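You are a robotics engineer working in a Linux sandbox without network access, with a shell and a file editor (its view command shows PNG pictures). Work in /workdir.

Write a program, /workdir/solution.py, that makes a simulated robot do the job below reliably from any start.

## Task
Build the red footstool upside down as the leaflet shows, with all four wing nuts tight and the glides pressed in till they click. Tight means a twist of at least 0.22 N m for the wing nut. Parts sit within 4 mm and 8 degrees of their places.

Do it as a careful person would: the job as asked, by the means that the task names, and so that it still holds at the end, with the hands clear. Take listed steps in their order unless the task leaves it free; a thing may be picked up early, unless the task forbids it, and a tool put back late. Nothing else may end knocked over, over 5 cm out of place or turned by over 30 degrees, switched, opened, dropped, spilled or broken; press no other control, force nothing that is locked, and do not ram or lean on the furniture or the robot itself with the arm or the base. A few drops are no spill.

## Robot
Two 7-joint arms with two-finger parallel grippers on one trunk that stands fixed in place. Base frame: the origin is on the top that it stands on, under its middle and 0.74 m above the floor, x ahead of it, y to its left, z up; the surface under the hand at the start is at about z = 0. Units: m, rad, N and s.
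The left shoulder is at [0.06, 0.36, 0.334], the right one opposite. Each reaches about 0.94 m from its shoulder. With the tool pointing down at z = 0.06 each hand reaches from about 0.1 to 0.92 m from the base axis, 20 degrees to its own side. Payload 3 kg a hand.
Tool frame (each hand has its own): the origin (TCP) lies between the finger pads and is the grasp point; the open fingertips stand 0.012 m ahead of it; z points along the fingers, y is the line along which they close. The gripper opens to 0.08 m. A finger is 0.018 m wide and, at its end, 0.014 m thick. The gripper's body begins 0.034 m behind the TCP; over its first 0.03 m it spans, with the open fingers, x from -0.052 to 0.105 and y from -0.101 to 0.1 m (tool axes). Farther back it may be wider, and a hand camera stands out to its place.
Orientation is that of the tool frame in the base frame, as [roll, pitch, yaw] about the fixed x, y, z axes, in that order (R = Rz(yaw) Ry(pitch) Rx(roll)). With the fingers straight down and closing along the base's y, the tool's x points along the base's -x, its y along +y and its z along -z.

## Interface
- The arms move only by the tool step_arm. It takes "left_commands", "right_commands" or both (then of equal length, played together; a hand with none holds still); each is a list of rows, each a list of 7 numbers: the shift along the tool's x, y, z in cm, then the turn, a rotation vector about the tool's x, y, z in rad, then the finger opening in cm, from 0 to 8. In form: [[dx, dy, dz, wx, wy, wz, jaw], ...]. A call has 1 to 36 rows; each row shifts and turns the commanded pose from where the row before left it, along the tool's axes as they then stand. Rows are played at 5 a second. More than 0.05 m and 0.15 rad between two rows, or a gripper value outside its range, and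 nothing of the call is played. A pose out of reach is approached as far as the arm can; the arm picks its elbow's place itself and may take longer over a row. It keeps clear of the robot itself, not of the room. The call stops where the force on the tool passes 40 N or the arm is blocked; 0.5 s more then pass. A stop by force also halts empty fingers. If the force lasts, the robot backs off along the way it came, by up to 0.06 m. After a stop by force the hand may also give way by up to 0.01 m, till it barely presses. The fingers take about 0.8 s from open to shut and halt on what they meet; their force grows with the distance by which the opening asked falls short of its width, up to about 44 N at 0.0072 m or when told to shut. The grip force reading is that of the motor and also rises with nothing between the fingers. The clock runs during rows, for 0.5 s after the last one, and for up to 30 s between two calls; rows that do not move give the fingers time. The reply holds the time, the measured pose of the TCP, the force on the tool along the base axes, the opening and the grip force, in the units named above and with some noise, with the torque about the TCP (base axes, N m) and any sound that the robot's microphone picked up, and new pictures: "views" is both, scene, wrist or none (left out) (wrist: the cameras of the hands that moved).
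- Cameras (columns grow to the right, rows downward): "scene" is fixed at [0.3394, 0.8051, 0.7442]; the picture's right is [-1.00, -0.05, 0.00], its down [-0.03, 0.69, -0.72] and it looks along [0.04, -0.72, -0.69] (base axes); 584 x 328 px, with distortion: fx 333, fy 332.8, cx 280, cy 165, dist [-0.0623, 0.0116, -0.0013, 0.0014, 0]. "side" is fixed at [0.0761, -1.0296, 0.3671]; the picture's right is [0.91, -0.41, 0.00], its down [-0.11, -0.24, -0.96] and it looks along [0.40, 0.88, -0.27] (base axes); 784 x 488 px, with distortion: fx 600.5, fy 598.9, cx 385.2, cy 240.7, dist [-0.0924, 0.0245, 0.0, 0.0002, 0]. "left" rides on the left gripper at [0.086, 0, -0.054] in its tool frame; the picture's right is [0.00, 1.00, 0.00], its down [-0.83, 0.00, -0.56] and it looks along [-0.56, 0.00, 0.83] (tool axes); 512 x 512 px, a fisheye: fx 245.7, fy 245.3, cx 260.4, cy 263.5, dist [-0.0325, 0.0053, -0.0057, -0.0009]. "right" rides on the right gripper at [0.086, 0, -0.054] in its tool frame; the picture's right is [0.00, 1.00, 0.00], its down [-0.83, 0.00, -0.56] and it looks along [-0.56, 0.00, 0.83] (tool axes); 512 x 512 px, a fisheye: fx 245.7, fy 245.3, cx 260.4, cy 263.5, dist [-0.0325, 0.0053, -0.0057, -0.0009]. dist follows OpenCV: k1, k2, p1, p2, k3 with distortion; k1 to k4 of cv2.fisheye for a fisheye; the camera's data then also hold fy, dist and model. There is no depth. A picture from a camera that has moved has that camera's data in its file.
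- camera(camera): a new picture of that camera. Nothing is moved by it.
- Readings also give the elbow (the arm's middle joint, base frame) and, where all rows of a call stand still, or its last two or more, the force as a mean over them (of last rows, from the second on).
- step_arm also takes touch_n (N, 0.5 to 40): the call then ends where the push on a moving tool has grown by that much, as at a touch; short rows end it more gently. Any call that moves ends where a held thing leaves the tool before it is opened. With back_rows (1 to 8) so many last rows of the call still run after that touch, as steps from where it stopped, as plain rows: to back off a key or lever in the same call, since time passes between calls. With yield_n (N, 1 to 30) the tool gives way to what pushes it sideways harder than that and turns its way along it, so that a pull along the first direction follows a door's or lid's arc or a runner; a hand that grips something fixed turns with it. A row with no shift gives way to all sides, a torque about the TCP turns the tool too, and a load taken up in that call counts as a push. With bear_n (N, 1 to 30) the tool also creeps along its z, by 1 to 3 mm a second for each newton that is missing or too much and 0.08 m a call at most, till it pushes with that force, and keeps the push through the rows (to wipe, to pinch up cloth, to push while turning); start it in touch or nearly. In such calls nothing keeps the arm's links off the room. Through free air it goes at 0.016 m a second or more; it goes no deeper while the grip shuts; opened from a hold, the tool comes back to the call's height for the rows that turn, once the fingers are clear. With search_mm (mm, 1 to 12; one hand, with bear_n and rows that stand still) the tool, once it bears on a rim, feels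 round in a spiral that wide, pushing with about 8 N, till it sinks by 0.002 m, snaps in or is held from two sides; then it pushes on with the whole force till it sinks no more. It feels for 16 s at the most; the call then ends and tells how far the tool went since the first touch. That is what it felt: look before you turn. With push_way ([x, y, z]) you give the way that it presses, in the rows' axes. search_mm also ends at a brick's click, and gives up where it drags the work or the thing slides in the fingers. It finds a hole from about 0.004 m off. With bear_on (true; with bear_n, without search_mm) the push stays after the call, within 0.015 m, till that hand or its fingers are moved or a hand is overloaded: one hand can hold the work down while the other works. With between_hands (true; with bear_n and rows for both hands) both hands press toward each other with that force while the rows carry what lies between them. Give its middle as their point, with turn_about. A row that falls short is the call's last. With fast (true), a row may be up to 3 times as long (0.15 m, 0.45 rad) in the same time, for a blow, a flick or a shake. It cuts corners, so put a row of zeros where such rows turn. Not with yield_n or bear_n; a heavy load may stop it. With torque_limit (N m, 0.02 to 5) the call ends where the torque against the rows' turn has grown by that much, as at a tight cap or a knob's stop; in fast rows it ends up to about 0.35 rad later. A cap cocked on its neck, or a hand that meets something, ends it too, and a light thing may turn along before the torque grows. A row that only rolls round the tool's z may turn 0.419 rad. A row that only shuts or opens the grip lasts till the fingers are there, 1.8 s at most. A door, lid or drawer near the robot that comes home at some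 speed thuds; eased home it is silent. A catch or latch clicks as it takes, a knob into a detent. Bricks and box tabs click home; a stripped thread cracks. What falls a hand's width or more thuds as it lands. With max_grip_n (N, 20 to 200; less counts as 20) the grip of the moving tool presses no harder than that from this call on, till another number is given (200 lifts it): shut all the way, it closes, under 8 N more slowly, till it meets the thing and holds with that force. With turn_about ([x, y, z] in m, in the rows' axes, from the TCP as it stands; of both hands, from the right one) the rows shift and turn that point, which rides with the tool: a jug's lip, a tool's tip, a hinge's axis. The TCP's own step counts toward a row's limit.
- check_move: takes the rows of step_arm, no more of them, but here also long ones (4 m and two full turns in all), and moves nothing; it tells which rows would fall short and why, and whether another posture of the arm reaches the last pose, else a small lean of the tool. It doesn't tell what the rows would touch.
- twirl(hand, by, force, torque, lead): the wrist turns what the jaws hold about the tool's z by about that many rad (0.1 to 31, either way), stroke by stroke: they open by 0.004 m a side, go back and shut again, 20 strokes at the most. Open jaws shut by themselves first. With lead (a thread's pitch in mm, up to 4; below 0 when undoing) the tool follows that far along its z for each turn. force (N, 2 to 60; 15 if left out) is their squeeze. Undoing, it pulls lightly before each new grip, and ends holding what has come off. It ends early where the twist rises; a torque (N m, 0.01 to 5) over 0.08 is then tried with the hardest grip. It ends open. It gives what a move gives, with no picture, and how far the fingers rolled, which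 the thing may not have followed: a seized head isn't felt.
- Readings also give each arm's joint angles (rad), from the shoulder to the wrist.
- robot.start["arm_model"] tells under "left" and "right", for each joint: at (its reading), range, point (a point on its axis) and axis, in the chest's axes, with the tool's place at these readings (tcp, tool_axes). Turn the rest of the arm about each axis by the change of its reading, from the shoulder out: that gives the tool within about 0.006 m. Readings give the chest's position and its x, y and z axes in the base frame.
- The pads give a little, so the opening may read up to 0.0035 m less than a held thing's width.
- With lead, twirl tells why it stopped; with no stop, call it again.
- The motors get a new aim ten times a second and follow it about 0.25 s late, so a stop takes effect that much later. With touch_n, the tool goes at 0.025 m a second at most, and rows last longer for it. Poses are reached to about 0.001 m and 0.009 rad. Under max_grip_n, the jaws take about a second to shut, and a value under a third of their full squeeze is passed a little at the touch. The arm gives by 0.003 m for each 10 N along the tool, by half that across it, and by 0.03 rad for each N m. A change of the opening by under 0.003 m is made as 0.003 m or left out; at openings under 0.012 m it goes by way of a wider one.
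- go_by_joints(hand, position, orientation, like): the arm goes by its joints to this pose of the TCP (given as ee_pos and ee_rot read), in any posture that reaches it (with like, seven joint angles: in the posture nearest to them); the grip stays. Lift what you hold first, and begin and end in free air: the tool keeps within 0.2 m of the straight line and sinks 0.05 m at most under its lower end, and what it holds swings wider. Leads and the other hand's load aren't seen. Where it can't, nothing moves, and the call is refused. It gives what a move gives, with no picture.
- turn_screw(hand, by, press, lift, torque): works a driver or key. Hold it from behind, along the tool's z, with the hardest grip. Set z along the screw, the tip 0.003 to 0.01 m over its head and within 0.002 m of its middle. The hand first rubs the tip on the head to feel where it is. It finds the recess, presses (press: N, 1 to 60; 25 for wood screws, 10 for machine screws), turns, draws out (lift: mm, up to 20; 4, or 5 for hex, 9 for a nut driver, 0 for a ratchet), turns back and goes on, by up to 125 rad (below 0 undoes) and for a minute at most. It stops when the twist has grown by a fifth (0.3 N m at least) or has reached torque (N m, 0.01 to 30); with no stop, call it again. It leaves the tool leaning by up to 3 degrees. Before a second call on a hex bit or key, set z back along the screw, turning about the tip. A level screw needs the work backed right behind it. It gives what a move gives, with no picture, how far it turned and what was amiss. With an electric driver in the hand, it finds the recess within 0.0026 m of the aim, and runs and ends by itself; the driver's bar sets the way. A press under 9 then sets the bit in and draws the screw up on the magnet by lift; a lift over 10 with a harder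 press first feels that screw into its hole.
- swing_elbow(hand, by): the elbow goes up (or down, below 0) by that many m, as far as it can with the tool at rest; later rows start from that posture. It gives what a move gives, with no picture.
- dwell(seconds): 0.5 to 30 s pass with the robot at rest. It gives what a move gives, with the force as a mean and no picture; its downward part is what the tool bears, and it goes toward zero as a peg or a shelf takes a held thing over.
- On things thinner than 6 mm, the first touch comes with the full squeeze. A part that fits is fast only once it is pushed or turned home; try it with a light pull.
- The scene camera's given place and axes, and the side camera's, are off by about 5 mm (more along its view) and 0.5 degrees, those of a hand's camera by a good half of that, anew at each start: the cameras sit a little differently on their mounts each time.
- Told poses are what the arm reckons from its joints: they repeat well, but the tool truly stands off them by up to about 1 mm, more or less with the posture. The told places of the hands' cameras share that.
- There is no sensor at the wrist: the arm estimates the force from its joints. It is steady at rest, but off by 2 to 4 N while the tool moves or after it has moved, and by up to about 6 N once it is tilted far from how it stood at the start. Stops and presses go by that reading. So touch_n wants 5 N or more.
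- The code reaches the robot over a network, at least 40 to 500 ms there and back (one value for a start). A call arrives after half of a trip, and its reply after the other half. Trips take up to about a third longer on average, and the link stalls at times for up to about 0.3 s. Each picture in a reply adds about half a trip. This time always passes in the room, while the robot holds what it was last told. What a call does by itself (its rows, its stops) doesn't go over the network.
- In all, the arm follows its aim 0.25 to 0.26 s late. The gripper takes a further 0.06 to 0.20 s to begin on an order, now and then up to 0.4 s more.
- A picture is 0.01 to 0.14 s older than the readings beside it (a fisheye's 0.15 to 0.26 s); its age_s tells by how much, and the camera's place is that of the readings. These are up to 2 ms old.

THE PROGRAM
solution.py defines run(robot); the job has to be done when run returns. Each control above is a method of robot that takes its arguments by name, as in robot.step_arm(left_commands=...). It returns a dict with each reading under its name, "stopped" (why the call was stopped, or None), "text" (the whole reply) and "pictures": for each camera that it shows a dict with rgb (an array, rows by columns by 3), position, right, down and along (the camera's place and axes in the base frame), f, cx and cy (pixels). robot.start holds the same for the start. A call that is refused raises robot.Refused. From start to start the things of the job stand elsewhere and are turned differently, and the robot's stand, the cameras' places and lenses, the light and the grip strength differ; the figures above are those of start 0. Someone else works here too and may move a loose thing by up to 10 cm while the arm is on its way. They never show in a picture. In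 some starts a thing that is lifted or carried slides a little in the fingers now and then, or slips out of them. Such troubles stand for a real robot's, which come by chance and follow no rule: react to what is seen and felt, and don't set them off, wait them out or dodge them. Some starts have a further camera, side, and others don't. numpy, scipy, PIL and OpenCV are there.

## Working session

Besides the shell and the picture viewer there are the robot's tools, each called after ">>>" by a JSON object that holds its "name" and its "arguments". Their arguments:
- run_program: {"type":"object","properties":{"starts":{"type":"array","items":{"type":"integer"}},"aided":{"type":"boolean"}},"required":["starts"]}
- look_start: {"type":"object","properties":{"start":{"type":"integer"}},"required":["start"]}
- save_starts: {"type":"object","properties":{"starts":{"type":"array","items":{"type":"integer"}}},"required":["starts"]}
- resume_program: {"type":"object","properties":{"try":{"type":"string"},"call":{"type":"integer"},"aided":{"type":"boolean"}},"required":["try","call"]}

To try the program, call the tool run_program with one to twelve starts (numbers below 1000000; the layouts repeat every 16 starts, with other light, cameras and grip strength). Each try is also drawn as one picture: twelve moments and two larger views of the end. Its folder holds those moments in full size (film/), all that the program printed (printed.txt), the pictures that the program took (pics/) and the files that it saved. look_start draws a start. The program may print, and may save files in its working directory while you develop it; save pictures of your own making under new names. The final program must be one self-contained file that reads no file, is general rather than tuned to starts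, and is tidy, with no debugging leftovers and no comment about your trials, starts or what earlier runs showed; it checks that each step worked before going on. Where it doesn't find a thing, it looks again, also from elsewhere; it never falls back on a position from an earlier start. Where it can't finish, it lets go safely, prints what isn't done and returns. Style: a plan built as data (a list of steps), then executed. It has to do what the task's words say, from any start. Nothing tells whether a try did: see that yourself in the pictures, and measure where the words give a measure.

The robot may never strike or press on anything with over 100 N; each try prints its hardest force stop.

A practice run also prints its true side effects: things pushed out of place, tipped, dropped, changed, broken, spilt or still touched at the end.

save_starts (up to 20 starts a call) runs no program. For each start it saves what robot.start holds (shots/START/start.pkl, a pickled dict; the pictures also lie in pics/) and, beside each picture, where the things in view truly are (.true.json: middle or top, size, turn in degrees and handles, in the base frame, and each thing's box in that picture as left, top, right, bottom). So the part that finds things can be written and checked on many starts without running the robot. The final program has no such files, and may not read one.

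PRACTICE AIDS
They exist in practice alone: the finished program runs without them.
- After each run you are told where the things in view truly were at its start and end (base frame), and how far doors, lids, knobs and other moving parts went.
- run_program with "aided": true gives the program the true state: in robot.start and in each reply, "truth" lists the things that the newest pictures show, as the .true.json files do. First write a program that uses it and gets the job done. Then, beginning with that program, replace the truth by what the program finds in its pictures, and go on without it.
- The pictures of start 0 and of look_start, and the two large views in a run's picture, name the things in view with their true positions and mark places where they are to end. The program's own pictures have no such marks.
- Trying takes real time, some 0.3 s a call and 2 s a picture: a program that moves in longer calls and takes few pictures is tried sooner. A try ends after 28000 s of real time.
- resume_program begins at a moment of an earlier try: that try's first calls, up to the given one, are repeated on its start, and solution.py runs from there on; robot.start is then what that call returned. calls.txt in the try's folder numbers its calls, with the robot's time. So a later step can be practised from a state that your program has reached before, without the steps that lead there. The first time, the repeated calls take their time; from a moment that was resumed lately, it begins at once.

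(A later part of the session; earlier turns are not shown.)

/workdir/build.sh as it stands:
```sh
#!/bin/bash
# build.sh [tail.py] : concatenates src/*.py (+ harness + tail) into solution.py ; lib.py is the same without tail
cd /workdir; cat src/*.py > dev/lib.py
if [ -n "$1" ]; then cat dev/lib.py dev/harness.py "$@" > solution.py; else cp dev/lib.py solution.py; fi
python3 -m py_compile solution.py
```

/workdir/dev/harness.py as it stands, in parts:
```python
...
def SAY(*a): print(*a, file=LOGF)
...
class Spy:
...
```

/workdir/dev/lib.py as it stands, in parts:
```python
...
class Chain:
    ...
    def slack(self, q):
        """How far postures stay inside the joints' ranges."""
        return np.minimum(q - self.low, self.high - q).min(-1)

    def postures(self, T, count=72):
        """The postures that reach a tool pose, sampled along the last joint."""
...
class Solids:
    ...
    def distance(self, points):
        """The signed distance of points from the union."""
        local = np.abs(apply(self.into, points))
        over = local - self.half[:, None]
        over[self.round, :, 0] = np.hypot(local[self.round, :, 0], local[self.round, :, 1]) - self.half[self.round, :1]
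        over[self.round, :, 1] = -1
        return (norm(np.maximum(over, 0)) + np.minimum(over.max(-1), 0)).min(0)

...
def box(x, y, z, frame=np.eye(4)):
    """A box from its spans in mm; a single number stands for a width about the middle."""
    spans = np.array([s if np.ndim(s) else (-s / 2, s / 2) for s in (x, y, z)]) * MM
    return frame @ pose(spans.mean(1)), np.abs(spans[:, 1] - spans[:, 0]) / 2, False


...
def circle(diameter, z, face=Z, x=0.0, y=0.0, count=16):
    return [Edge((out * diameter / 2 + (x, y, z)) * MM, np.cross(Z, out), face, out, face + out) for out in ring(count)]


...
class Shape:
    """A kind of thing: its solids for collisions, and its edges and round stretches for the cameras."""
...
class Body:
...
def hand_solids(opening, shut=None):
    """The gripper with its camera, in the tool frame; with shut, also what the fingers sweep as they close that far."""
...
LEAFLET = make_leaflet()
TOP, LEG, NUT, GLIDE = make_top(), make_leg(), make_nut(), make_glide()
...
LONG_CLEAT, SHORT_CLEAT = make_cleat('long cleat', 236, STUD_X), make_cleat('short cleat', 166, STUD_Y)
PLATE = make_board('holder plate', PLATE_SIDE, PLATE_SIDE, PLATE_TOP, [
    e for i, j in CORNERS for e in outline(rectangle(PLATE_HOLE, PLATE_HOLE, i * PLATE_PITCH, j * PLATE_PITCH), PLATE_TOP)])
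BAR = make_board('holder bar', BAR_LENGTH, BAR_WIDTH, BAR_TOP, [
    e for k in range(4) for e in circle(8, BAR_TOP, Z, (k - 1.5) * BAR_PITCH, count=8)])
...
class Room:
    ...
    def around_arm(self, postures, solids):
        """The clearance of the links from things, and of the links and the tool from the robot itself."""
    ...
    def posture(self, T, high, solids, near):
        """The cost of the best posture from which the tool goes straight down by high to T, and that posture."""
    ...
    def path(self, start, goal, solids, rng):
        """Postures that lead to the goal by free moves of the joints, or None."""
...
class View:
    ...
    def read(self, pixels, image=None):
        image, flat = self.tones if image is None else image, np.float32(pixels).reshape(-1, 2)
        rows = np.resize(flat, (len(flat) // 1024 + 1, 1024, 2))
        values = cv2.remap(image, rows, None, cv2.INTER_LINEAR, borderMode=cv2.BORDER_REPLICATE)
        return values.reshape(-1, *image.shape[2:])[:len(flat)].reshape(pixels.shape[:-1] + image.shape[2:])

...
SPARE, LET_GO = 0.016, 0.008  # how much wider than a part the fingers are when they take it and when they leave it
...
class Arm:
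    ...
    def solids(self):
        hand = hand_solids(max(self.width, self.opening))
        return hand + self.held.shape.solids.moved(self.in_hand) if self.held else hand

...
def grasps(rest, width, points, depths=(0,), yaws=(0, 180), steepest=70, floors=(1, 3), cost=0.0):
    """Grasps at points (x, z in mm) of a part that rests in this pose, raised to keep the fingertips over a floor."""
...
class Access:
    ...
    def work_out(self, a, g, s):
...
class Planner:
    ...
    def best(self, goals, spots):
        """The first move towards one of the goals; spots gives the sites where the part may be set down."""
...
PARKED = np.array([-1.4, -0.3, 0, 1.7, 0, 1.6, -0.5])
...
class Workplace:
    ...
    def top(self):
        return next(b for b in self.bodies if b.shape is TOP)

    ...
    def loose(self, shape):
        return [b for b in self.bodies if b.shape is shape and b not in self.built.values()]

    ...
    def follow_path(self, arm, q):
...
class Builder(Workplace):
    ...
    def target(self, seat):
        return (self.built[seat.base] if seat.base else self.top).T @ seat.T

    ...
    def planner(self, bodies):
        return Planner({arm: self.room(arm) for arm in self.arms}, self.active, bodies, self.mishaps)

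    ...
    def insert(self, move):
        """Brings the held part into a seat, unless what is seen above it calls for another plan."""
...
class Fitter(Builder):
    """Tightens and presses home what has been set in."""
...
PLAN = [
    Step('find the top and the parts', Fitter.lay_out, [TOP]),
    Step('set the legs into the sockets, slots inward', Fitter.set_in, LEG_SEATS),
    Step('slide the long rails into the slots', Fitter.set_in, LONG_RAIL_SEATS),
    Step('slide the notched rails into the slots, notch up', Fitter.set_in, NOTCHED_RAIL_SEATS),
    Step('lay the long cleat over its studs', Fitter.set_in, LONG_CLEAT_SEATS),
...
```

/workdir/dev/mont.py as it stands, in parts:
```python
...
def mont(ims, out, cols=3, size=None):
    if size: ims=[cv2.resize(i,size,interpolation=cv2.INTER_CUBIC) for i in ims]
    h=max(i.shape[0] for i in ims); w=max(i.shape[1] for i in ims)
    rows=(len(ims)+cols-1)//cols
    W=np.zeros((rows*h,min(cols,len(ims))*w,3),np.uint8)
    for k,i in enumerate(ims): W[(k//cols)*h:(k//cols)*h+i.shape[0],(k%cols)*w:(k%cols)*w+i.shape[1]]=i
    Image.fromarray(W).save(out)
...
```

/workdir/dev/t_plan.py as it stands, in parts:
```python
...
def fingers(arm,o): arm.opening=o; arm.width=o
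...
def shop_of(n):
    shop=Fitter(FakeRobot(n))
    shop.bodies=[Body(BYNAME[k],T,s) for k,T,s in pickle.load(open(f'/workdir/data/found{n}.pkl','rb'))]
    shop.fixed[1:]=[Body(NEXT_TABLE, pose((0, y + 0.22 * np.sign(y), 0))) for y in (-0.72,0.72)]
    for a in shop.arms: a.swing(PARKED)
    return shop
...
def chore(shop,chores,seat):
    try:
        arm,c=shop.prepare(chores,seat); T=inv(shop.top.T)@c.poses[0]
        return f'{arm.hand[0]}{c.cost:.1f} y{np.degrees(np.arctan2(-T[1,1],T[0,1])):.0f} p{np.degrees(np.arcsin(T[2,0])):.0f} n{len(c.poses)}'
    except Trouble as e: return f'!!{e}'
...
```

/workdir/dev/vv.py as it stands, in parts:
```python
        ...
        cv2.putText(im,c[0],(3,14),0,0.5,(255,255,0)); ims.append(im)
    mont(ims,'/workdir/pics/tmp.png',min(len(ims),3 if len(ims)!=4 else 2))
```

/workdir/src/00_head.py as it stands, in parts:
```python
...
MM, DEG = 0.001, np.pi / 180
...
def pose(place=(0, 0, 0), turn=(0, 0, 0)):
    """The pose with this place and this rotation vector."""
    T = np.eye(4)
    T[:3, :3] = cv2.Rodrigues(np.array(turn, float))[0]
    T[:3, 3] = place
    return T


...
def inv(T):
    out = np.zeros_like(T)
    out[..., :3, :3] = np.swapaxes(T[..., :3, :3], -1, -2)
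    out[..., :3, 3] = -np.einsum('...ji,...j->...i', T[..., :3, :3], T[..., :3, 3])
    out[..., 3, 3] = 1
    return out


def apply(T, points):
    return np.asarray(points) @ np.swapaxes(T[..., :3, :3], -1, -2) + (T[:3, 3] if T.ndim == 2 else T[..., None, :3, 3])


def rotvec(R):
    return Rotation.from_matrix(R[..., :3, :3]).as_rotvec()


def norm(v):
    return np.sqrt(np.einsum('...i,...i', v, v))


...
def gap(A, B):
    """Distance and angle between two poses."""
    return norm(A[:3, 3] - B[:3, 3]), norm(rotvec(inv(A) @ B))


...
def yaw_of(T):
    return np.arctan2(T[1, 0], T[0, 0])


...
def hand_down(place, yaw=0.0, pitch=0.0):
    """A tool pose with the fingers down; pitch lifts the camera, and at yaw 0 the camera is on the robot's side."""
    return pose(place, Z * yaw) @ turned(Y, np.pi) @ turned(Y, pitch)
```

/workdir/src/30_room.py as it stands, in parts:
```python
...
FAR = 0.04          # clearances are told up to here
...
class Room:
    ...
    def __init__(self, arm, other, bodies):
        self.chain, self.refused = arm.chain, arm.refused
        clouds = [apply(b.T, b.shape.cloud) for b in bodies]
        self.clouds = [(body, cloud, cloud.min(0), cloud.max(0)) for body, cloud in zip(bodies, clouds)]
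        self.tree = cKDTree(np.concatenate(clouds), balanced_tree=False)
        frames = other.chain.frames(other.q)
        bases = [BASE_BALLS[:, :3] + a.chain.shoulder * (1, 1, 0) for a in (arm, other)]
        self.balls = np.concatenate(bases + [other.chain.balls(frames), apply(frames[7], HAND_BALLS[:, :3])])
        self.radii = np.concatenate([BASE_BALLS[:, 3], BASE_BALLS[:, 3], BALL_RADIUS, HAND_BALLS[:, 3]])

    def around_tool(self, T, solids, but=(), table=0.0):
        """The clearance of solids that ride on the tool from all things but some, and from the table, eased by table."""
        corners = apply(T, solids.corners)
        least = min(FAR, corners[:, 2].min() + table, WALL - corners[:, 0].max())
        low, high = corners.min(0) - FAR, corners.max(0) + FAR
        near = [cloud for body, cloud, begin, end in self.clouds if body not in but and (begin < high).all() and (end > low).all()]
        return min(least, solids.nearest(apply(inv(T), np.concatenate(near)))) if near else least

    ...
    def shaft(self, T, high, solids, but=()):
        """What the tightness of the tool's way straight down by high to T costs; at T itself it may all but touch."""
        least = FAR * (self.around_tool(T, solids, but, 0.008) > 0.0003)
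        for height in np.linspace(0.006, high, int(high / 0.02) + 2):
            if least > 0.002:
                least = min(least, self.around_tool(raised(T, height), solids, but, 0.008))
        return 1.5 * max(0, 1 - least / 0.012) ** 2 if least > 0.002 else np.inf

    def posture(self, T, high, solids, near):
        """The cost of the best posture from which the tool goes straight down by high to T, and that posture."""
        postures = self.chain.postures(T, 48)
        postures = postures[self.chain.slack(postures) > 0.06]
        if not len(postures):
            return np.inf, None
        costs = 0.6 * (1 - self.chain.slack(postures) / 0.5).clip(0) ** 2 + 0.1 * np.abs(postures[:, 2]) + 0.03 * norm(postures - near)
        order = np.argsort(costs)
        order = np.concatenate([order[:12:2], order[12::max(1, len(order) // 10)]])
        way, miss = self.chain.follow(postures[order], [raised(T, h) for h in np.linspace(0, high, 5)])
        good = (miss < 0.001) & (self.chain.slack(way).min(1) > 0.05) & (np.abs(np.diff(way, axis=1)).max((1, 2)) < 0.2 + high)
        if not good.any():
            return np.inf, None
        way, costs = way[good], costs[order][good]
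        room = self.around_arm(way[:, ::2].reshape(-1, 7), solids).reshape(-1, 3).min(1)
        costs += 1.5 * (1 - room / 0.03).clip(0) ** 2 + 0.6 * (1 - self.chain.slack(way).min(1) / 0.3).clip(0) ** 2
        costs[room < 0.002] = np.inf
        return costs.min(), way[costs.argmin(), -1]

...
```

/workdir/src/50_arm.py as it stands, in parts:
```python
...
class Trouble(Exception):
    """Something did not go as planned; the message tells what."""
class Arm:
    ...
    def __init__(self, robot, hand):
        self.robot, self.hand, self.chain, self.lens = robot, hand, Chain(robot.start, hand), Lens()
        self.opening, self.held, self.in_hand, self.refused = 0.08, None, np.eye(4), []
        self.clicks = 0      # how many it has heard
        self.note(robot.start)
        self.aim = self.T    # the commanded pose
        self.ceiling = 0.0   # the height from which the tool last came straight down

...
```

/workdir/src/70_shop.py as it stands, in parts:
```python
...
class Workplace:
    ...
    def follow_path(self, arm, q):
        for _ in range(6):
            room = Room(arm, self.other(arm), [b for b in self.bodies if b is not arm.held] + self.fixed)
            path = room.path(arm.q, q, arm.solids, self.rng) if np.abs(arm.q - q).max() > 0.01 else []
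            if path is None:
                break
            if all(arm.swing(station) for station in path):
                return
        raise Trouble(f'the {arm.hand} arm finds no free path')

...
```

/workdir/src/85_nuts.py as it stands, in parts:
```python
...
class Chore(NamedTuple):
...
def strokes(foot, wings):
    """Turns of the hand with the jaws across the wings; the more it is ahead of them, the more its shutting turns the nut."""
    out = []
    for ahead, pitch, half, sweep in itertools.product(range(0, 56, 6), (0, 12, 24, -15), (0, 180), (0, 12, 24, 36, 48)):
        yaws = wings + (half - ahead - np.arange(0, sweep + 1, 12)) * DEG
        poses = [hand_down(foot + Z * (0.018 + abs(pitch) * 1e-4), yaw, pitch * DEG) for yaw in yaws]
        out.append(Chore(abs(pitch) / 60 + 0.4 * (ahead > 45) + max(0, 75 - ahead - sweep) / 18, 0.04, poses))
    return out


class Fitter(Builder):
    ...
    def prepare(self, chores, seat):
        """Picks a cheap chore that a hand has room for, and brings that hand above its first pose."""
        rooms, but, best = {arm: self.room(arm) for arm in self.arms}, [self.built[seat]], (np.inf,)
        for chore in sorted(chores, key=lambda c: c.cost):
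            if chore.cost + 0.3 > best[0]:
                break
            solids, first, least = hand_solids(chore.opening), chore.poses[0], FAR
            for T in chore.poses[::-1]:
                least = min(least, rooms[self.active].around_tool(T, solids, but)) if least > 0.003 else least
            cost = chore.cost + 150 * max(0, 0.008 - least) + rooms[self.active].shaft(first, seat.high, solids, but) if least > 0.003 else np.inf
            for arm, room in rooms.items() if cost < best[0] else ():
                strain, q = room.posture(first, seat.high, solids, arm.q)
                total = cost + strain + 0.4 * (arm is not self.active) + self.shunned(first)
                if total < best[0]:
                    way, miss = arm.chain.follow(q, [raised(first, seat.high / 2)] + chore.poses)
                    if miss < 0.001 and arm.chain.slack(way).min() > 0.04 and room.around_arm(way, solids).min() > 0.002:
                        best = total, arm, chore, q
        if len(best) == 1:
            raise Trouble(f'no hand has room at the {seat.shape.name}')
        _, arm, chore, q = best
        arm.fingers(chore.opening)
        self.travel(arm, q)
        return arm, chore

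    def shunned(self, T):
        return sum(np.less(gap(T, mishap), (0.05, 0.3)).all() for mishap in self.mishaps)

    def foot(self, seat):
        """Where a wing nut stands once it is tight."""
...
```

```bash
cd /workdir && python3 - <<'EOF'
def sub(path, a, b):
    s=open(path).read(); assert a in s, (path,a); open(path,'w').write(s.replace(a,b))
sub('src/85_nuts.py','''    """Turns of the hand with the jaws across the wings; the more it is ahead of them, the more its shutting turns the nut."""
    out = []
    for ahead, pitch, half, sweep in itertools.product(range(0, 56, 6), (0, 12, 24, -15), (0, 180), (0, 12, 24, 36, 48)):
        yaws = wings + (half - ahead - np.arange(0, sweep + 1, 12)) * DEG
        poses = [hand_down(foot + Z * (0.018 + abs(pitch) * 1e-4), yaw, pitch * DEG) for yaw in yaws]
        out.append(Chore(abs(pitch) / 60 + 0.4 * (ahead > 45) + max(0, 75 - ahead - sweep) / 18, 0.04, poses))
    return out
''','''    """Turns of the hand that drive the wings. Jaws that stand well ahead of them do so as they shut, or hold their tips."""
    out = []
    for ahead, pitch, half, sweep in itertools.product(range(0, 91, 6), (0, 10, 20, -10), (0, 180), (0, 12, 24, 36, 48)):
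        yaws = wings + (half - ahead - np.arange(0, sweep + 1, 12)) * DEG
        poses = [hand_down(foot + Z * (0.018 + abs(pitch) * 1e-4), yaw, pitch * DEG) for yaw in yaws]
        gain = sweep + (ahead - 27 if ahead < 55 else 0)
        out += [Chore(abs(pitch) / 60 + 0.4 * (ahead > 45) + max(0, 45 - gain) / 15, 0.042, poses)] * (gain > 10)
    return out
''')
sub('src/85_nuts.py','''            solids, first, least = hand_solids(chore.opening), chore.poses[0], FAR
            for T in chore.poses[::-1]:
                least = min(least, rooms[self.active].around_tool(T, solids, but)) if least > 0.003 else least
            cost = chore.cost + 150 * max(0, 0.008 - least) + rooms[self.active].shaft(first, seat.high, solids, but) if least > 0.003 else np.inf
            for arm, room in rooms.items() if cost < best[0] else ():
''','''            solids, first, room = hand_solids(chore.opening), chore.poses[0], rooms[self.active]
            if any(room.around_tool(T, solids, but) < 0.003 for T in chore.poses[::-1]):
                continue
            from_legs = min(room.around_tool(T, solids, low) for T in chore.poses)
            cost = chore.cost + 3 * max(0, 1 - from_legs / 0.012) ** 2 + room.shaft(first, seat.high, solids, but)
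            for arm, room in rooms.items() if cost < best[0] else ():
''')
sub('src/85_nuts.py','''[self.built[seat]], (np.inf,)
''','''[self.built[seat]], (np.inf,)
        low = [b for b in self.bodies if b.shape is not LEG]
''')
sub('src/85_nuts.py','''                total = cost + strain + 0.4 * (arm is not self.active) + self.shunned(first)''','''                total = cost + strain + 0.4 * (arm is not self.active) + sum(np.less(gap(first, T), (0.05, 0.3)).all() for T in self.mishaps)''')
sub('src/85_nuts.py','''    def shunned(self, T):
        return sum(np.less(gap(T, mishap), (0.05, 0.3)).all() for mishap in self.mishaps)

''','')
sub('src/30_room.py','''        self.chain, self.refused = arm.chain, arm.refused
''','''        self.chain, self.refused, self.barred = arm.chain, arm.refused, arm.barred
''')
sub('src/30_room.py','''        order = np.argsort(costs)
''','''        costs += sum(2 * np.exp(-(norm(postures - q) / 0.8) ** 2) for q in self.barred)
        order = np.argsort(costs)
''')
sub('src/50_arm.py','''        self.opening, self.held, self.in_hand, self.refused = 0.08, None, np.eye(4), []
''','''        self.opening, self.held, self.in_hand = 0.08, None, np.eye(4)
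        self.refused, self.barred = [], []  # moves that the robot would not make, postures to which no path was found
''')
sub('src/70_shop.py','''        raise Trouble(f'the {arm.hand} arm finds no free path')''','''        arm.barred.append(q)
        raise Trouble(f'the {arm.hand} arm finds no free path')''')
EOF
./build.sh; export OMP_NUM_THREADS=1 OPENBLAS_NUM_THREADS=1; (timeout 570 python3 dev/t_plan.py 0 1 2 3 4 5 6 7 > /tmp/o1 2>&1 & timeout 570 python3 dev/t_plan.py 8 9 10 11 12 13 15 > /tmp/o2 2>&1; wait); cat /tmp/o1 /tmp/o2 | grep -E "layout|!!|SPOT|Error|[lr][5-9]\.[0-9] |[0-9][0-9][0-9]s:" | cut -c1-260
```

```text
layout 0
  leg 7s: l0.3 x0 z169 p-0 | l0.5 x0 z169 p-0 | r0.7 x0 z169 p-0 | r8.3 x4 z100 p90 SPOT tilt0 z0 | r1.5 x0 z169 p20
  long cleat 5s: l3.0 x-26 z14 p10 | !!the left arm finds no free path [[0.25, -0.35, 0.0]]
  short cleat 10s: l4.6 x32 z14 p10 SPOT tilt0 z0 | l0.5 x0 z13 p-0
layout 1
  short cleat 12s: !!no short cleat can be brought to its place [[0.19, -0.31, -0.0]]
  wing nut 15s: r0.0 y-176 p7 n12 | r1.0 y170 p-0 n4 | r0.0 y178 p7 n12 | r1.0 y158 p-0 n4 | r0.0 y-122 p7 n12 | r0.4 y116 p0 n3 | r0.0 y-80 p7 n12 | !!no hand has room at the wing nut
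  glide 4s: r0.7 x0 z24 p-0 d4 | r2.5 x0 z25 p10 d4 | !!the right arm finds no free path [[0.27, 0.36, 0.0], [0.15, -0.0, -0.0]] | r2.4 x0 z26 p20 d4 | !!no glide is to be seen []
layout 2
  short cleat 12s: r8.5 x26 z16 p40 SPOT tilt0 z0 | r1.1 x0 z14 p10
layout 3
  leg 9s: l0.4 x0 z169 p-0 | l0.5 x0 z169 p-0 | l4.0 x0 z169 p40 | !!no leg can be brought to its place [[0.5, 0.1, 0.03]]
  short cleat 14s: !!no short cleat can be brought to its place [[0.05, -0.21, 0.0]]
  glide 7s: r10.9 x-0 z4 p150 d18 SPOT tilt90 z12 | r3.1 x-4 z25 p70 d4 | r1.1 x0 z24 p-0 d4 | r2.0 x0 z24 p-0 d4 | r2.0 x0 z26 p-20 d4 | !!the right arm finds no free path [[0.24, 0.36, -0.0]]
layout 4
  notched rail 15s: r2.4 x-36 z51 p10 d32 | l8.1 x42 z41 p10 SPOT tilt0 z0 | !!the left arm finds no free path [[0.18, -0.24, -0.0]]
  short cleat 9s: r8.1 x65 z13 p-0 SPOT tilt0 z0 | r1.0 x0 z14 p10
  glide 6s: r0.6 x0 z24 p-0 d4 | r1.7 x0 z24 p-0 d4 | r2.3 x0 z24 p-0 d4 | !!the right arm finds no free path [[0.2, -0.11, -0.0], [0.23, 0.26, -0.0]] | r1.7 x0 z27 p30 d4
layout 5
  long rail 17s: r1.3 x-22 z41 p-0 | r7.4 x-43 z47 p50 SPOT tilt0 z0 | r0.9 x-22 z41 p-0
  short cleat 12s: l4.8 x-65 z13 p-0 SPOT tilt0 z0 | !!the left arm finds no free path [[0.15, -0.22, -0.0]]
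layout 6
  short cleat 11s: r8.9 x65 z16 p50 SPOT tilt0 z0 | r0.5 x0 z13 p-0
  wing nut 10s: l1.2 x0 z13 p-0 | r2.5 x0 z14 p10 | !!the right arm finds no free path [[0.22, 0.43, 0.0], [0.16, 0.3, -0.0], [0.14, 0.02, -0.0]] | r2.4 x0 z14 p10 | !!the right arm finds no free path [[0.16, 0.3, -0.0], [0.14, 0.02, -0.0]] | r2.4 x0 z14 p10 |
  glide 8s: r0.5 x0 z24 p-0 d4 | r1.0 x0 z24 p-0 d4 | r3.5 x0 z27 p30 d4 | !!no glide can be brought to its place [[0.24, 0.34, 0.02]]
layout 7
  glide 12s: r0.4 x0 z24 p-0 d4 | l0.7 x0 z24 p-0 d4 | l1.8 x0 z26 p-20 d4 | l5.2 x0 z25 p-10 d4 | !!the left arm finds no free path [[0.21, 0.25, 0.0]]
layout 8
  long rail 2s: r1.2 x22 z41 p-0 | !!the right arm finds no free path [[0.55, 0.0, -0.0]]
  wing nut 16s: l1.2 x0 z14 p-10 | r2.9 x0 z13 p-0 | !!the right arm finds no free path [[0.19, 0.35, -0.0], [0.22, 0.23, -0.0], [0.22, 0.4, -0.0]] | r3.0 x0 z13 p-0 | !!the right arm finds no free path [[0.22, 0.23, -0.0], [0.22, 0.4, -0.0]] | l5.8 x0 z16 p30
  glide 11s: r0.8 x0 z24 p-0 d4 | r1.4 x0 z24 p-0 d4 | l1.2 x0 z24 p-0 d4 | r2.7 x1 z26 p-20 d4 | !!the right arm finds no free path [[0.1, 0.23, 0.0]]
layout 9
  leg 1s: l0.4 x0 z169 p-0 | l0.5 x0 z169 p-0 | r0.7 x0 z169 p-0 | !!no leg is to be seen []
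  glide 3s: r1.2 x0 z24 p-0 d4 | r1.1 x0 z24 p-0 d4 | r1.2 x0 z24 p-0 d4 | !!the right arm finds no free path [[0.33, 0.3, -0.0], [0.11, 0.21, -0.0]] | r1.3 x0 z26 p-20 d4
layout 10
  notched rail 24s: r3.4 x-36 z51 p10 d32 | r10.8 x42 z41 p20 SPOT tilt0 z0 | l3.6 x-36 z51 p10 d32
  short cleat 8s: !!no short cleat can be brought to its place [[0.19, -0.29, 0.0]]
  wing nut 8s: r1.2 x0 z13 p-0 | r1.4 x0 z13 p-0 | r2.1 x0 z14 p-10 | l2.6 x0 z15 p-20 | !!the left arm finds no free path [[0.1, -0.22, -0.0]]
  glide 0s: r0.0 y176 p-0 n1 | !!no hand has room at the glide | r0.0 y176 p-0 n1 | r0.0 y176 p-0 n1
layout 11
  notched rail 17s: r2.6 x-36 z51 p10 d32 | l6.1 x-30 z41 p-0 SPOT tilt0 z0 | l3.5 x-36 z51 p10 d32
  wing nut 34s: l3.6 x0 z14 p-10 | l3.3 x0 z16 p-15 | r6.5 x0 z16 p-15 SPOT tilt0 z0 | !!the right arm finds no free path [[0.18, 0.3, 0.0], [0.23, -0.01, 0.0]] | r3.2 x0 z16 p-25 | !!the right arm finds no free path [[0.23, -0.01, 0.0]]
layout 12
  leg 7s: l0.4 x0 z169 p-0 | l0.6 x0 z169 p-0 | r1.1 x0 z169 p-0 | !!no leg can be brought to its place [[0.44, 0.25, 0.03]]
  short cleat 13s: l6.4 x-65 z14 p10 SPOT tilt0 z0 | !!the left arm finds no free path [[0.48, -0.24, 0.0]]
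  wing nut 18s: l1.0 x0 z13 p-0 | l1.1 x0 z13 p-0 | l1.3 x0 z14 p10 | !!no wing nut can be brought to its place [[0.18, 0.39, -0.0]]
  glide 12s: r0.6 x0 z24 p-0 d4 | r1.5 x0 z25 p-10 d4 | l1.6 x0 z25 p-10 d4 | !!no glide can be brought to its place [[0.18, 0.27, 0.0]]
layout 13
  wing nut 7s: r1.5 x0 z13 p-0 | !!the right arm finds no free path [[0.52, -0.06, -0.0], [0.28, 0.26, 0.0], [0.02, 0.14, 0.0], [0.4, 0.23, -0.0]] | r1.6 x0 z13 p-0 | r1.5 x0 z14 p10 | r3.3 x0 z15 p-0
  glide 9s: l0.4 x0 z24 p-0 d4 | l1.0 x0 z24 p-0 d4 | !!the left arm finds no free path [[0.64, 0.08, -0.0], [0.19, 0.06, 0.0], [0.2, -0.03, 0.0]] | l1.0 x0 z24 p-0 d4 | l2.2 x0 z25 p-10 d4
layout 15
  leg 4s: l0.4 x0 z169 p-0 | l0.5 x0 z169 p-0 | r1.3 x0 z169 p-0 | !!the right arm finds no free path [[-0.01, 0.15, -0.0], [0.34, 0.32, 0.0]] | r1.0 x0 z169 p-0
  notched rail 16s: r2.4 x-36 z51 p10 d32 | r7.7 x-30 z41 p-0 SPOT tilt0 z0 | l3.6 x-36 z51 p10 d32
  short cleat 13s: r7.3 x65 z16 p40 SPOT tilt0 z0 | !!the right arm finds no free path [[0.6, 0.26, 0.0]]
  wing nut 30s: r1.2 x0 z13 p-0 | l5.0 x0 z15 p-20 | l4.0 x0 z16 p15 | !!no wing nut can be brought to its place [[0.14, -0.25, 0.0]]
  glide 7s: r3.5 x-4 z25 p70 d4 | r0.6 x0 z24 p-0 d4 | r4.5 x0 z26 p-20 d4 | !!the right arm finds no free path [[0.13, 0.01, 0.0], [0.04, -0.08, -0.0]] | l3.2 x0 z26 p-20 d4
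  glide 0s: l0.0 y-178 p0 n1 | !!no hand has room at the glide | l0.0 y-178 p0 n1 | l0.0 y-178 p0 n1
```

```bash
cd /workdir && cat > dev/t_why.py <<'EOF'
import sys; sys.path.insert(0,'/workdir/dev')
from t_plan import *
def upto(n,shape,near):
    shop=shop_of(n)
    for step in PLAN[1:]:
        if step.action is not Fitter.set_in: continue
        sh=step.targets[0].shape; loose=shop.loose(sh)
        if sh is shape:
            body=min(loose,key=lambda b:norm(b.T[:2,3]-near)); loose=[b for b in loose if b is not body]
        for s,b in zip(step.targets,loose): b.T=shop.target(s); shop.built[s]=b
        if sh is shape: return shop,body,[s for s in step.targets if s not in shop.built]
def why(shop,body):
    pl=shop.planner([body]); acc=pl.first
    for a,arm in enumerate(shop.arms):
        idx=np.argwhere(np.isfinite(acc.cost[a])); idx=idx[np.argsort(acc.cost[a][tuple(idx.T)])][:150]; res={}
        for g,s in idx:
            T=acc.sites[s].T@pl.grasps[g].T; room=pl.rooms[arm]; hand=hand_solids(pl.grasps[g].width+SPARE)
            if acc.work_out(a,g,s)==1: k='shaft'
            elif np.isfinite(acc.cost[a,g,s]): k='ok'
            else:
                qs=arm.chain.postures(T,48); qs=qs[arm.chain.slack(qs)>0.06]
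                k='noIK' if not len(qs) else 'arm%d'%(10*round(room.around_arm(qs,hand).max()*100))
            res[k]=res.get(k,0)+1
        print('   ',arm.hand,len(idx),res)
if __name__=='__main__':
  for n,shape,near in [(1,SHORT_CLEAT,(.19,-.31)),(3,LEG,(.5,.1)),(3,SHORT_CLEAT,(.05,-.21)),(6,GLIDE,(.24,.34)),(10,SHORT_CLEAT,(.19,-.29)),(12,LEG,(.44,.25)),(12,NUT,(.18,.39)),(12,GLIDE,(.18,.27)),(15,NUT,(.14,-.25))]:
    shop,body,free=upto(n,shape,np.array(near)); print(n,shape.name,body.T[:3,3],'yaw',round(yaw_of(body.T)/DEG),'z',body.T[:3,2],'top',shop.top.T[:2,3],round(yaw_of(shop.top.T)/DEG), [(b.shape.name,round(b.shape.solids.distance(apply(inv(b.T)@body.T,body.shape.cloud)).min()*1000)) for b in shop.things if b is not body and b.shape.solids.distance(apply(inv(b.T)@body.T,body.shape.cloud)).min()<0.05])
    why(shop,body)
EOF
export OMP_NUM_THREADS=1 OPENBLAS_NUM_THREADS=1; timeout 550 python3 dev/t_why.py
```

```text
1 short cleat [ 0.195 -0.31  -0.   ] yaw 52 z [0. 0. 1.] top [ 0.336 -0.069] 94 [('top', 19)]
    left 150 {'arm-30': 29, 'shaft': 36, 'arm-40': 29, 'arm-50': 30, 'arm-20': 20, 'arm-10': 6}
    right 150 {'shaft': 81, 'arm-50': 2, 'arm-20': 23, 'arm-10': 12, 'arm-40': 5, 'arm-30': 27}
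3 leg [0.495 0.104 0.027] yaw 81 z [ 0.013 -0.996 -0.084] top [ 0.34  -0.062] 89 [('top', 24), ('holder plate', 30), ('leg', 42), ('glide', 34)]
    left 27 {'shaft': 27}
    right 0 {}
3 short cleat [ 0.049 -0.215  0.   ] yaw 166 z [-0.  0.  1.] top [ 0.34  -0.062] 89 []
    left 150 {'arm-60': 144, 'arm-70': 6}
    right 150 {'arm-40': 2, 'arm-50': 10, 'arm-60': 125, 'shaft': 13}
6 glide [0.242 0.337 0.022] yaw 143 z [-0.  0. -1.] top [0.378 0.047] 20 [('holder bar', 32)]
    left 150 {'shaft': 102, 'ok': 16, 'arm10': 12, 'arm40': 12, 'arm20': 4, 'arm0': 4}
    right 150 {'arm-10': 14, 'arm0': 28, 'shaft': 48, 'arm-20': 44, 'ok': 4, 'arm-30': 8, 'arm30': 4}
10 short cleat [ 0.189 -0.292  0.   ] yaw -85 z [0. 0. 1.] top [ 0.346 -0.175] -94 [('top', 25)]
    left 150 {'shaft': 150}
    right 150 {'shaft': 142, 'arm-60': 4, 'arm-70': 4}
12 leg [0.445 0.252 0.027] yaw -4 z [-0.069 -0.995 -0.076] top [0.31  0.075] -85 [('top', 2), ('holder plate', 32)]
    left 30 {'shaft': 30}
    right 0 {}
12 wing nut [ 0.181  0.388 -0.   ] yaw -114 z [ 0. -0.  1.] top [0.31  0.075] -85 [('holder bar', 43)]
    left 150 {'shaft': 16, 'arm-10': 10, 'arm-30': 14, 'arm-20': 8, 'noIK': 56, 'arm-40': 10, 'arm0': 2, 'arm-50': 4, 'arm-60': 8, 'arm-70': 4, 'arm-90': 10, 'arm-80': 4, 'arm-100': 4}
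    right 134 {'arm-80': 19, 'arm-70': 12, 'arm-50': 15, 'arm-40': 5, 'arm-60': 9, 'arm-20': 6, 'arm-100': 10, 'arm-10': 6, 'arm-30': 4, 'arm-90': 16, 'noIK': 20, 'arm-110': 4, 'arm-120': 6, 'arm0': 2}
12 glide [0.179 0.269 0.   ] yaw -109 z [ 0. -0.  1.] top [0.31  0.075] -85 [('holder bar', 42)]
    left 150 {'shaft': 150}
    right 150 {'shaft': 102, 'arm-60': 8, 'arm-30': 24, 'arm-40': 16}
15 wing nut [ 0.137 -0.247  0.   ] yaw -164 z [-0. -0.  1.] top [ 0.291 -0.117] -88 [('top', 31)]
    left 150 {'shaft': 124, 'arm-60': 6, 'arm-30': 2, 'arm-70': 4, 'arm-50': 2, 'arm-90': 6, 'arm-80': 6}
    right 44 {'shaft': 12, 'noIK': 19, 'arm-70': 1, 'arm-80': 10, 'arm-90': 2}
```

```bash
cd /workdir && cat > dev/maps.py <<'EOF'
import sys; sys.path.insert(0,'/workdir/dev')
from t_plan import *
def chart(shop,title='',S=420,extra=()):
    im=np.full((int(0.85*S),int(1.4*S),3),235,np.uint8)
    px=lambda p: np.int32(np.stack([(0.7-p[...,1])*S,(0.72-p[...,0])*S],-1))
    for y in (0.36,-0.36): cv2.circle(im,tuple(px(np.array([0.06,y])).tolist()),int(0.07*S),(90,90,90),-1)
    col={'red':(200,40,40),'wood':(190,140,70),'brass':(0,130,0),'white':(40,40,220),None:(90,90,90)}
    for b in shop.things:
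        c=apply(b.T,b.shape.cloud); c=c[c[:,2]<0.25]
        for p in px(c): cv2.circle(im,tuple(p.tolist()),1,(150,150,150) if b.shape in (PLATE,BAR,LEAFLET) else (120,60,0) if b.shape is LEG else (220,160,0) if b.shape in (LONG_CLEAT,SHORT_CLEAT) else col[b.shape.colour],-1)
    for c,k in extra:
        for p in px(c): cv2.circle(im,tuple(p.tolist()),1,k,-1)
    cv2.putText(im,title,(3,16),0,0.6,(0,0,0)); return im
if __name__=='__main__':
    mont([chart(shop_of(int(n)),n) for n in sys.argv[1:]],'/workdir/pics/tmp.png',3)
EOF
python3 dev/maps.py 1 3 10 12 15 6 0 4 11
```

```text
(no output)
```

View /workdir/pics/tmp.png

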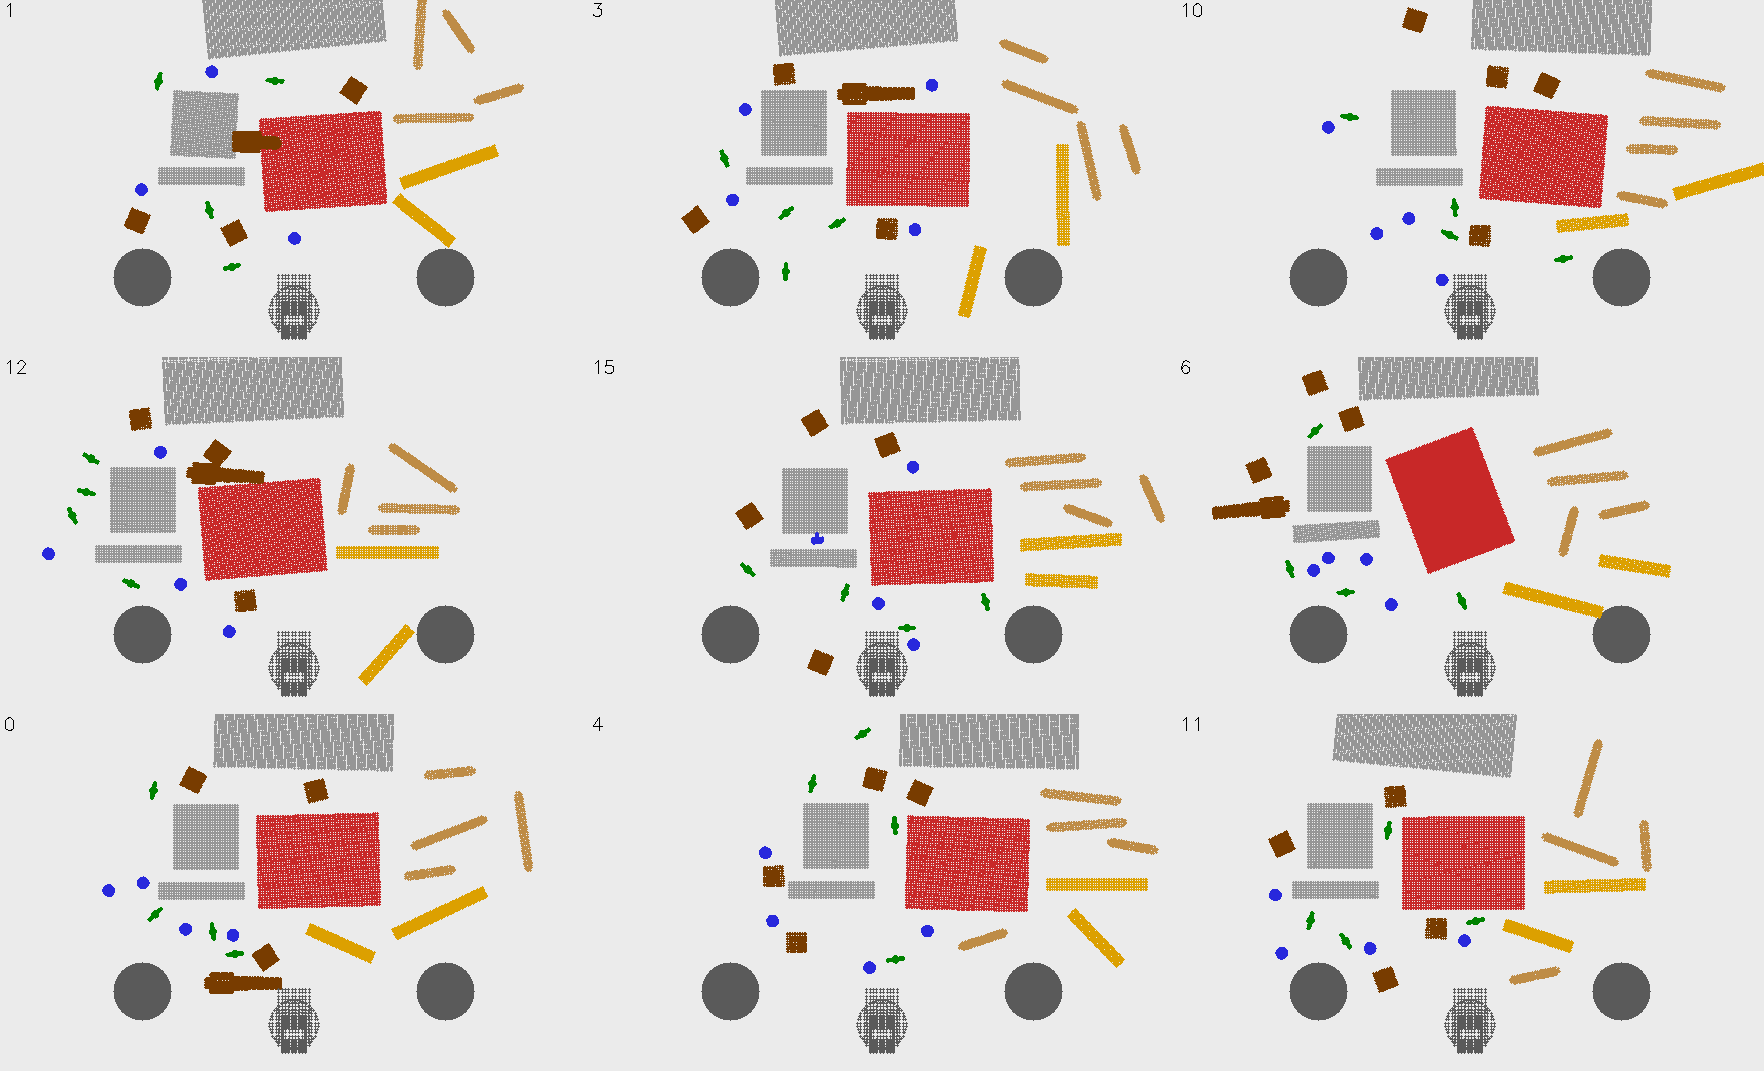

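```bash
cd /workdir
cat > dev/t7.py <<'EOF'

def run(robot):
    try:
        shop = Fitter(Spy(robot)); L, R = shop.arms
        shop.bodies = []
        shop.follow_path(R, PARKED)
        rows = lambda poses, arm: [[*(s[:3, 3] * 100).tolist(), *rotvec(s).tolist(), 3] for s in inv(np.array([arm.aim] + poses[:-1])) @ poses]
        T = hand_down((0.36, -0.2, 0.35), -90 * DEG)
        shop.fixed = shop.fixed[:1]
        q = shop.room(L).posture(T, 0, L.solids, L.q)[1]; shop.follow_path(L, q)
        for z in (0.03, 0.2):
            a = hand_down((0.36, -0.36, z), -90 * DEG)
            poses = [a] + [pose((-0.1 - 0.005 * k, 0, 0)) @ a for k in range(35)]
            r = robot.check_move(left_commands=rows(poses, L))
            SAY(list(r.keys())); SAY(r['text'])
    except Exception:
        SAY(traceback.format_exc())
EOF
./build.sh dev/t7.py
```

```text
(no output)
```

>>> {"name": "run_program", "arguments": {"starts": [14]}}

```text
start 14: the program ran to its end; ended at 6 s after 4 calls; force stops 0; side effects: none; picture: runs/026_start14/film.png
truly, at the start (base frame, m): padded footstool top middle [0.372, 0.005, 0.069], turned -89.0 degrees; turned leg middle [0.609, 0.327, 0.089], turned -161.0 degrees; turned leg middle [0.469, 0.434, 0.089], turned -169.0 degrees; turned leg middle [0.191, 0.445, 0.089], turned -25.0 degrees; turned leg middle [0.534, 0.182, 0.089], turned 85.0 degrees; long rail middle [0.448, -0.252, 0.024], turned -86.0 degrees; long rail middle [0.594, -0.323, 0.024], turned 127.0 degrees; notched rail middle [0.381, -0.293, 0.024], turned 107.0 degrees; notched rail middle [0.464, -0.419, 0.024], turned -63.0 degrees; long cleat middle [0.293, -0.279, 0.006], turned -101.0 degrees; short cleat middle [0.147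, -0.157, 0.006], turned 84.0 degrees; wing nut middle [0.186, 0.263, 0.01], turned 135.0 degrees; wing nut middle [0.217, 0.011, 0.01], turned 76.0 degrees; wing nut middle [0.087, 0.128, 0.01], turned -35.0 degrees; wing nut middle [0.271, 0.453, 0.01], turned 169.0 degrees; floor glide middle [0.292, 0.52, 0.011], turned 50.0 degrees
truly, at the end (base frame, m): padded footstool top middle [0.372, 0.005, 0.069], turned -89.0 degrees; turned leg middle [0.609, 0.327, 0.089], turned -161.0 degrees; turned leg middle [0.469, 0.434, 0.089], turned -169.0 degrees; turned leg middle [0.191, 0.445, 0.089], turned -25.0 degrees; turned leg middle [0.534, 0.182, 0.089], turned 85.0 degrees; long rail middle [0.448, -0.252, 0.024], turned -86.0 degrees; long rail middle [0.594, -0.323, 0.024], turned 127.0 degrees; notched rail middle [0.381, -0.293, 0.024], turned 107.0 degrees; notched rail middle [0.464, -0.419, 0.024], turned -63.0 degrees; long cleat middle [0.293, -0.279, 0.006], turned -101.0 degrees; short cleat middle [0.147, -0.157, 0.006], turned 84.0 degrees; wing nut middle [0.186, 0.263, 0.01], turned 135.0 degrees; wing nut middle [0.217, 0.011, 0.01], turned 76.0 degrees; wing nut middle [0.087, 0.128, 0.01], turned -35.0 degrees; wing nut middle [0.271, 0.453, 0.01], turned 169.0 degrees; floor glide middle [0.292, 0.52, 0.011], turned 50.0 degrees
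```

```bash
cd /workdir && cut -c1-1200 runs/026*/log.txt
```

```text
#1 t3.3 r go_by_j  p [ 138.4 -819.6  614.8] F [-1.   2.  -3.1] M [-0.26  0.05 -0.08] w80.0 g0.1  
#2 t5.3 l go_by_j  p [ 359.5 -200.4  349.5] F [-0.7  1.2  0.1] M [ 0.02  0.04 -0.07] w80.0 g0.0  
['stopped', 'text', 'left hand would fall short', 'pictures']
left hand would fall short: row 2, 3, 4, 5, 6, 7, 8, 9, 10, 11, 12, 13, 14, 15, 16, 17, 18, 19, 20, 21, 22, 23, 24, 25, 26, 27, 28, 29, 30, 31, 32, 33, 34, 35, 36 (row 2: the arm would meet the robot's body; short by 0.008 m and 0.0 rad; no clear posture reaches the last pose from here)
['stopped', 'text', 'left hand would fall short', 'pictures']
left hand would fall short: row 2, 3, 4, 5, 6, 7, 8, 9, 10, 11, 12, 13, 14, 15, 16, 17, 18, 19, 20, 21, 22, 23, 24, 25, 26, 27, 28, 29, 30, 31, 32, 33, 34, 35, 36 (row 2: the arm would meet the other arm; short by 0.04 m and 0.0 rad; no clear posture reaches the last pose from here)
```

View /workdir/runs/026_start14/film.png

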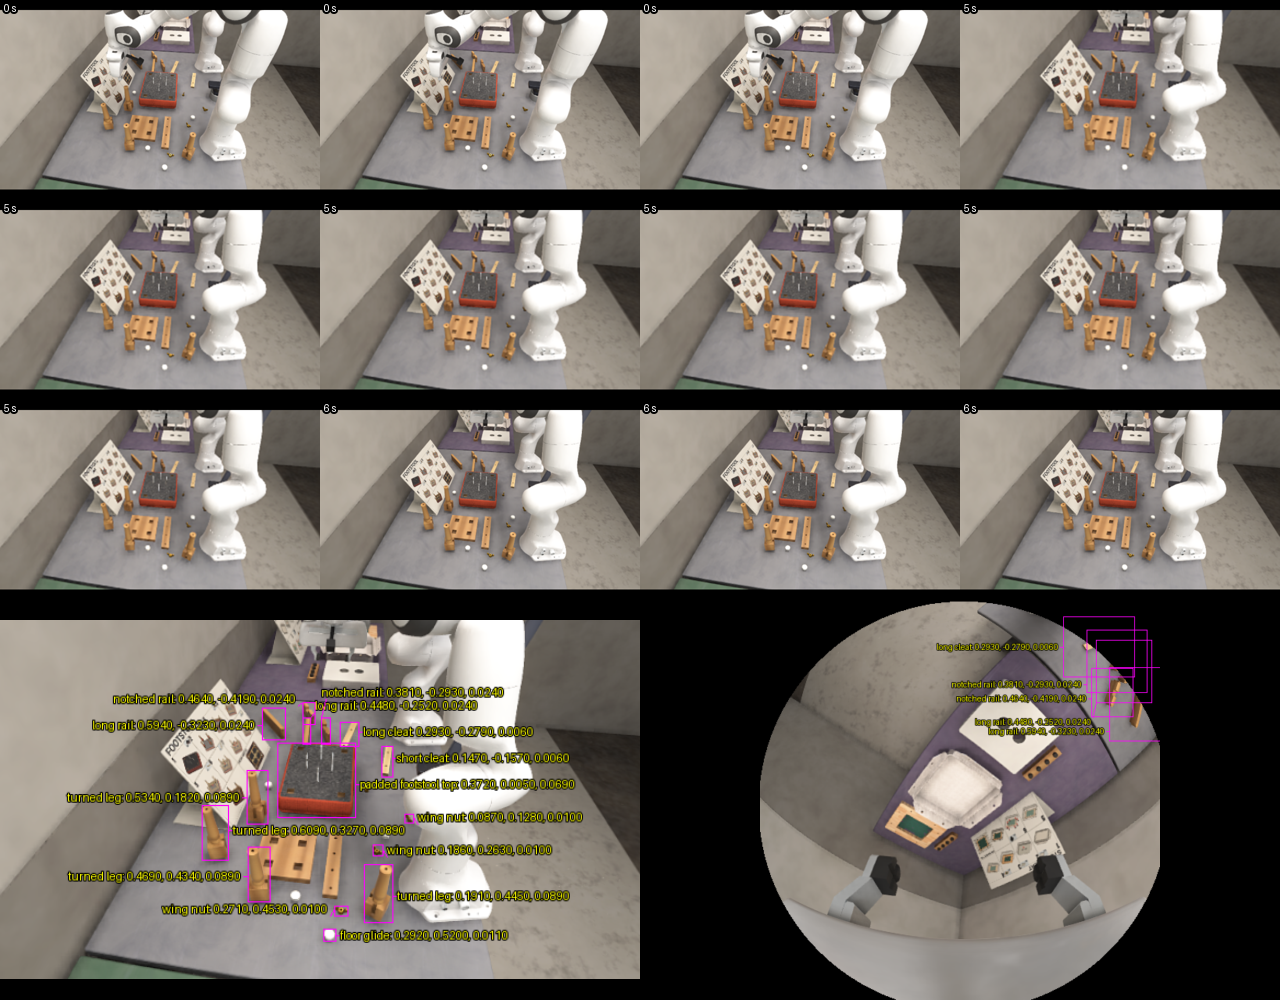

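```bash
cd /workdir && cat > dev/t7.py <<'EOF'

def run(robot):
    try:
        shop = Fitter(Spy(robot)); L, R = shop.arms
        shop.bodies = []; shop.fixed = shop.fixed[:1]
        shop.fixed.append(Body(Shape('lid', None, [box((300, 860), 1700, (200, 202))], step=0.03), np.eye(4)))
        rows = lambda poses, arm: [[*(s[:3, 3] * 100).tolist(), *rotvec(s).tolist(), 3] for s in inv(np.array([arm.aim] + poses[:-1])) @ poses]
        rng = np.random.default_rng(0); out = []
        L.fingers(0.03)
        for park in (PARKED, np.array([0, -0.3, 0, 0.9, 0, 1.6, -0.5])):
            shop.follow_path(R, park)
            for target, place in (((0.06, -0.36), (0.36, -0.2, 0.35)), ((0.0, 0.0), (0.3, 0.05, 0.35)), ((0.06, 0.36), (0.4, 0.3, 0.35))):
                if park is not PARKED and target[1] > -0.1: continue
                for yaw0 in (0, 90, 180, 270):
                    T = hand_down(place, yaw0 * DEG)
                    q = shop.room(L).posture(T, 0, L.solids, L.q)[1]
                    if q is None: continue
                    try: shop.follow_path(L, q)
                    except Trouble: continue
                    for k in range(26):
                        d = rng.uniform(*{-0.36: (-20, 90), 0: (-90, 90), 0.36: (-100, 40)}[target[1]]) * DEG; way = np.array([np.cos(d), np.sin(d), 0])
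                        z = rng.choice([0.015, 0.015, 0.08, 0.17]); yaw = (yaw0 + rng.uniform(-45, 45)) * DEG; pitch = rng.choice([0, 0, 20, 35, -20]) * DEG
                        far = hand_down(np.array([*target, z]) + way * (0.26 if abs(d) < 0.8 else 0.2), yaw, pitch)
                        mid = hand_down((*place[:2], 0.2), yaw, pitch) ; near = hand_down(np.array([*target, z]) + way * 0.03, yaw, pitch)
                        poses = [mid, far, near]
                        r = robot.check_move(left_commands=rows(poses, L))
                        out.append((L.q.copy(), R.q.copy(), L.aim, poses, r['text']))
                    pickle.dump(out, open('probes.pkl', 'wb'))
        SAY('done', len(out))
    except Exception:
        SAY(traceback.format_exc())
EOF
./build.sh dev/t7.py
```

```text
(no output)
```

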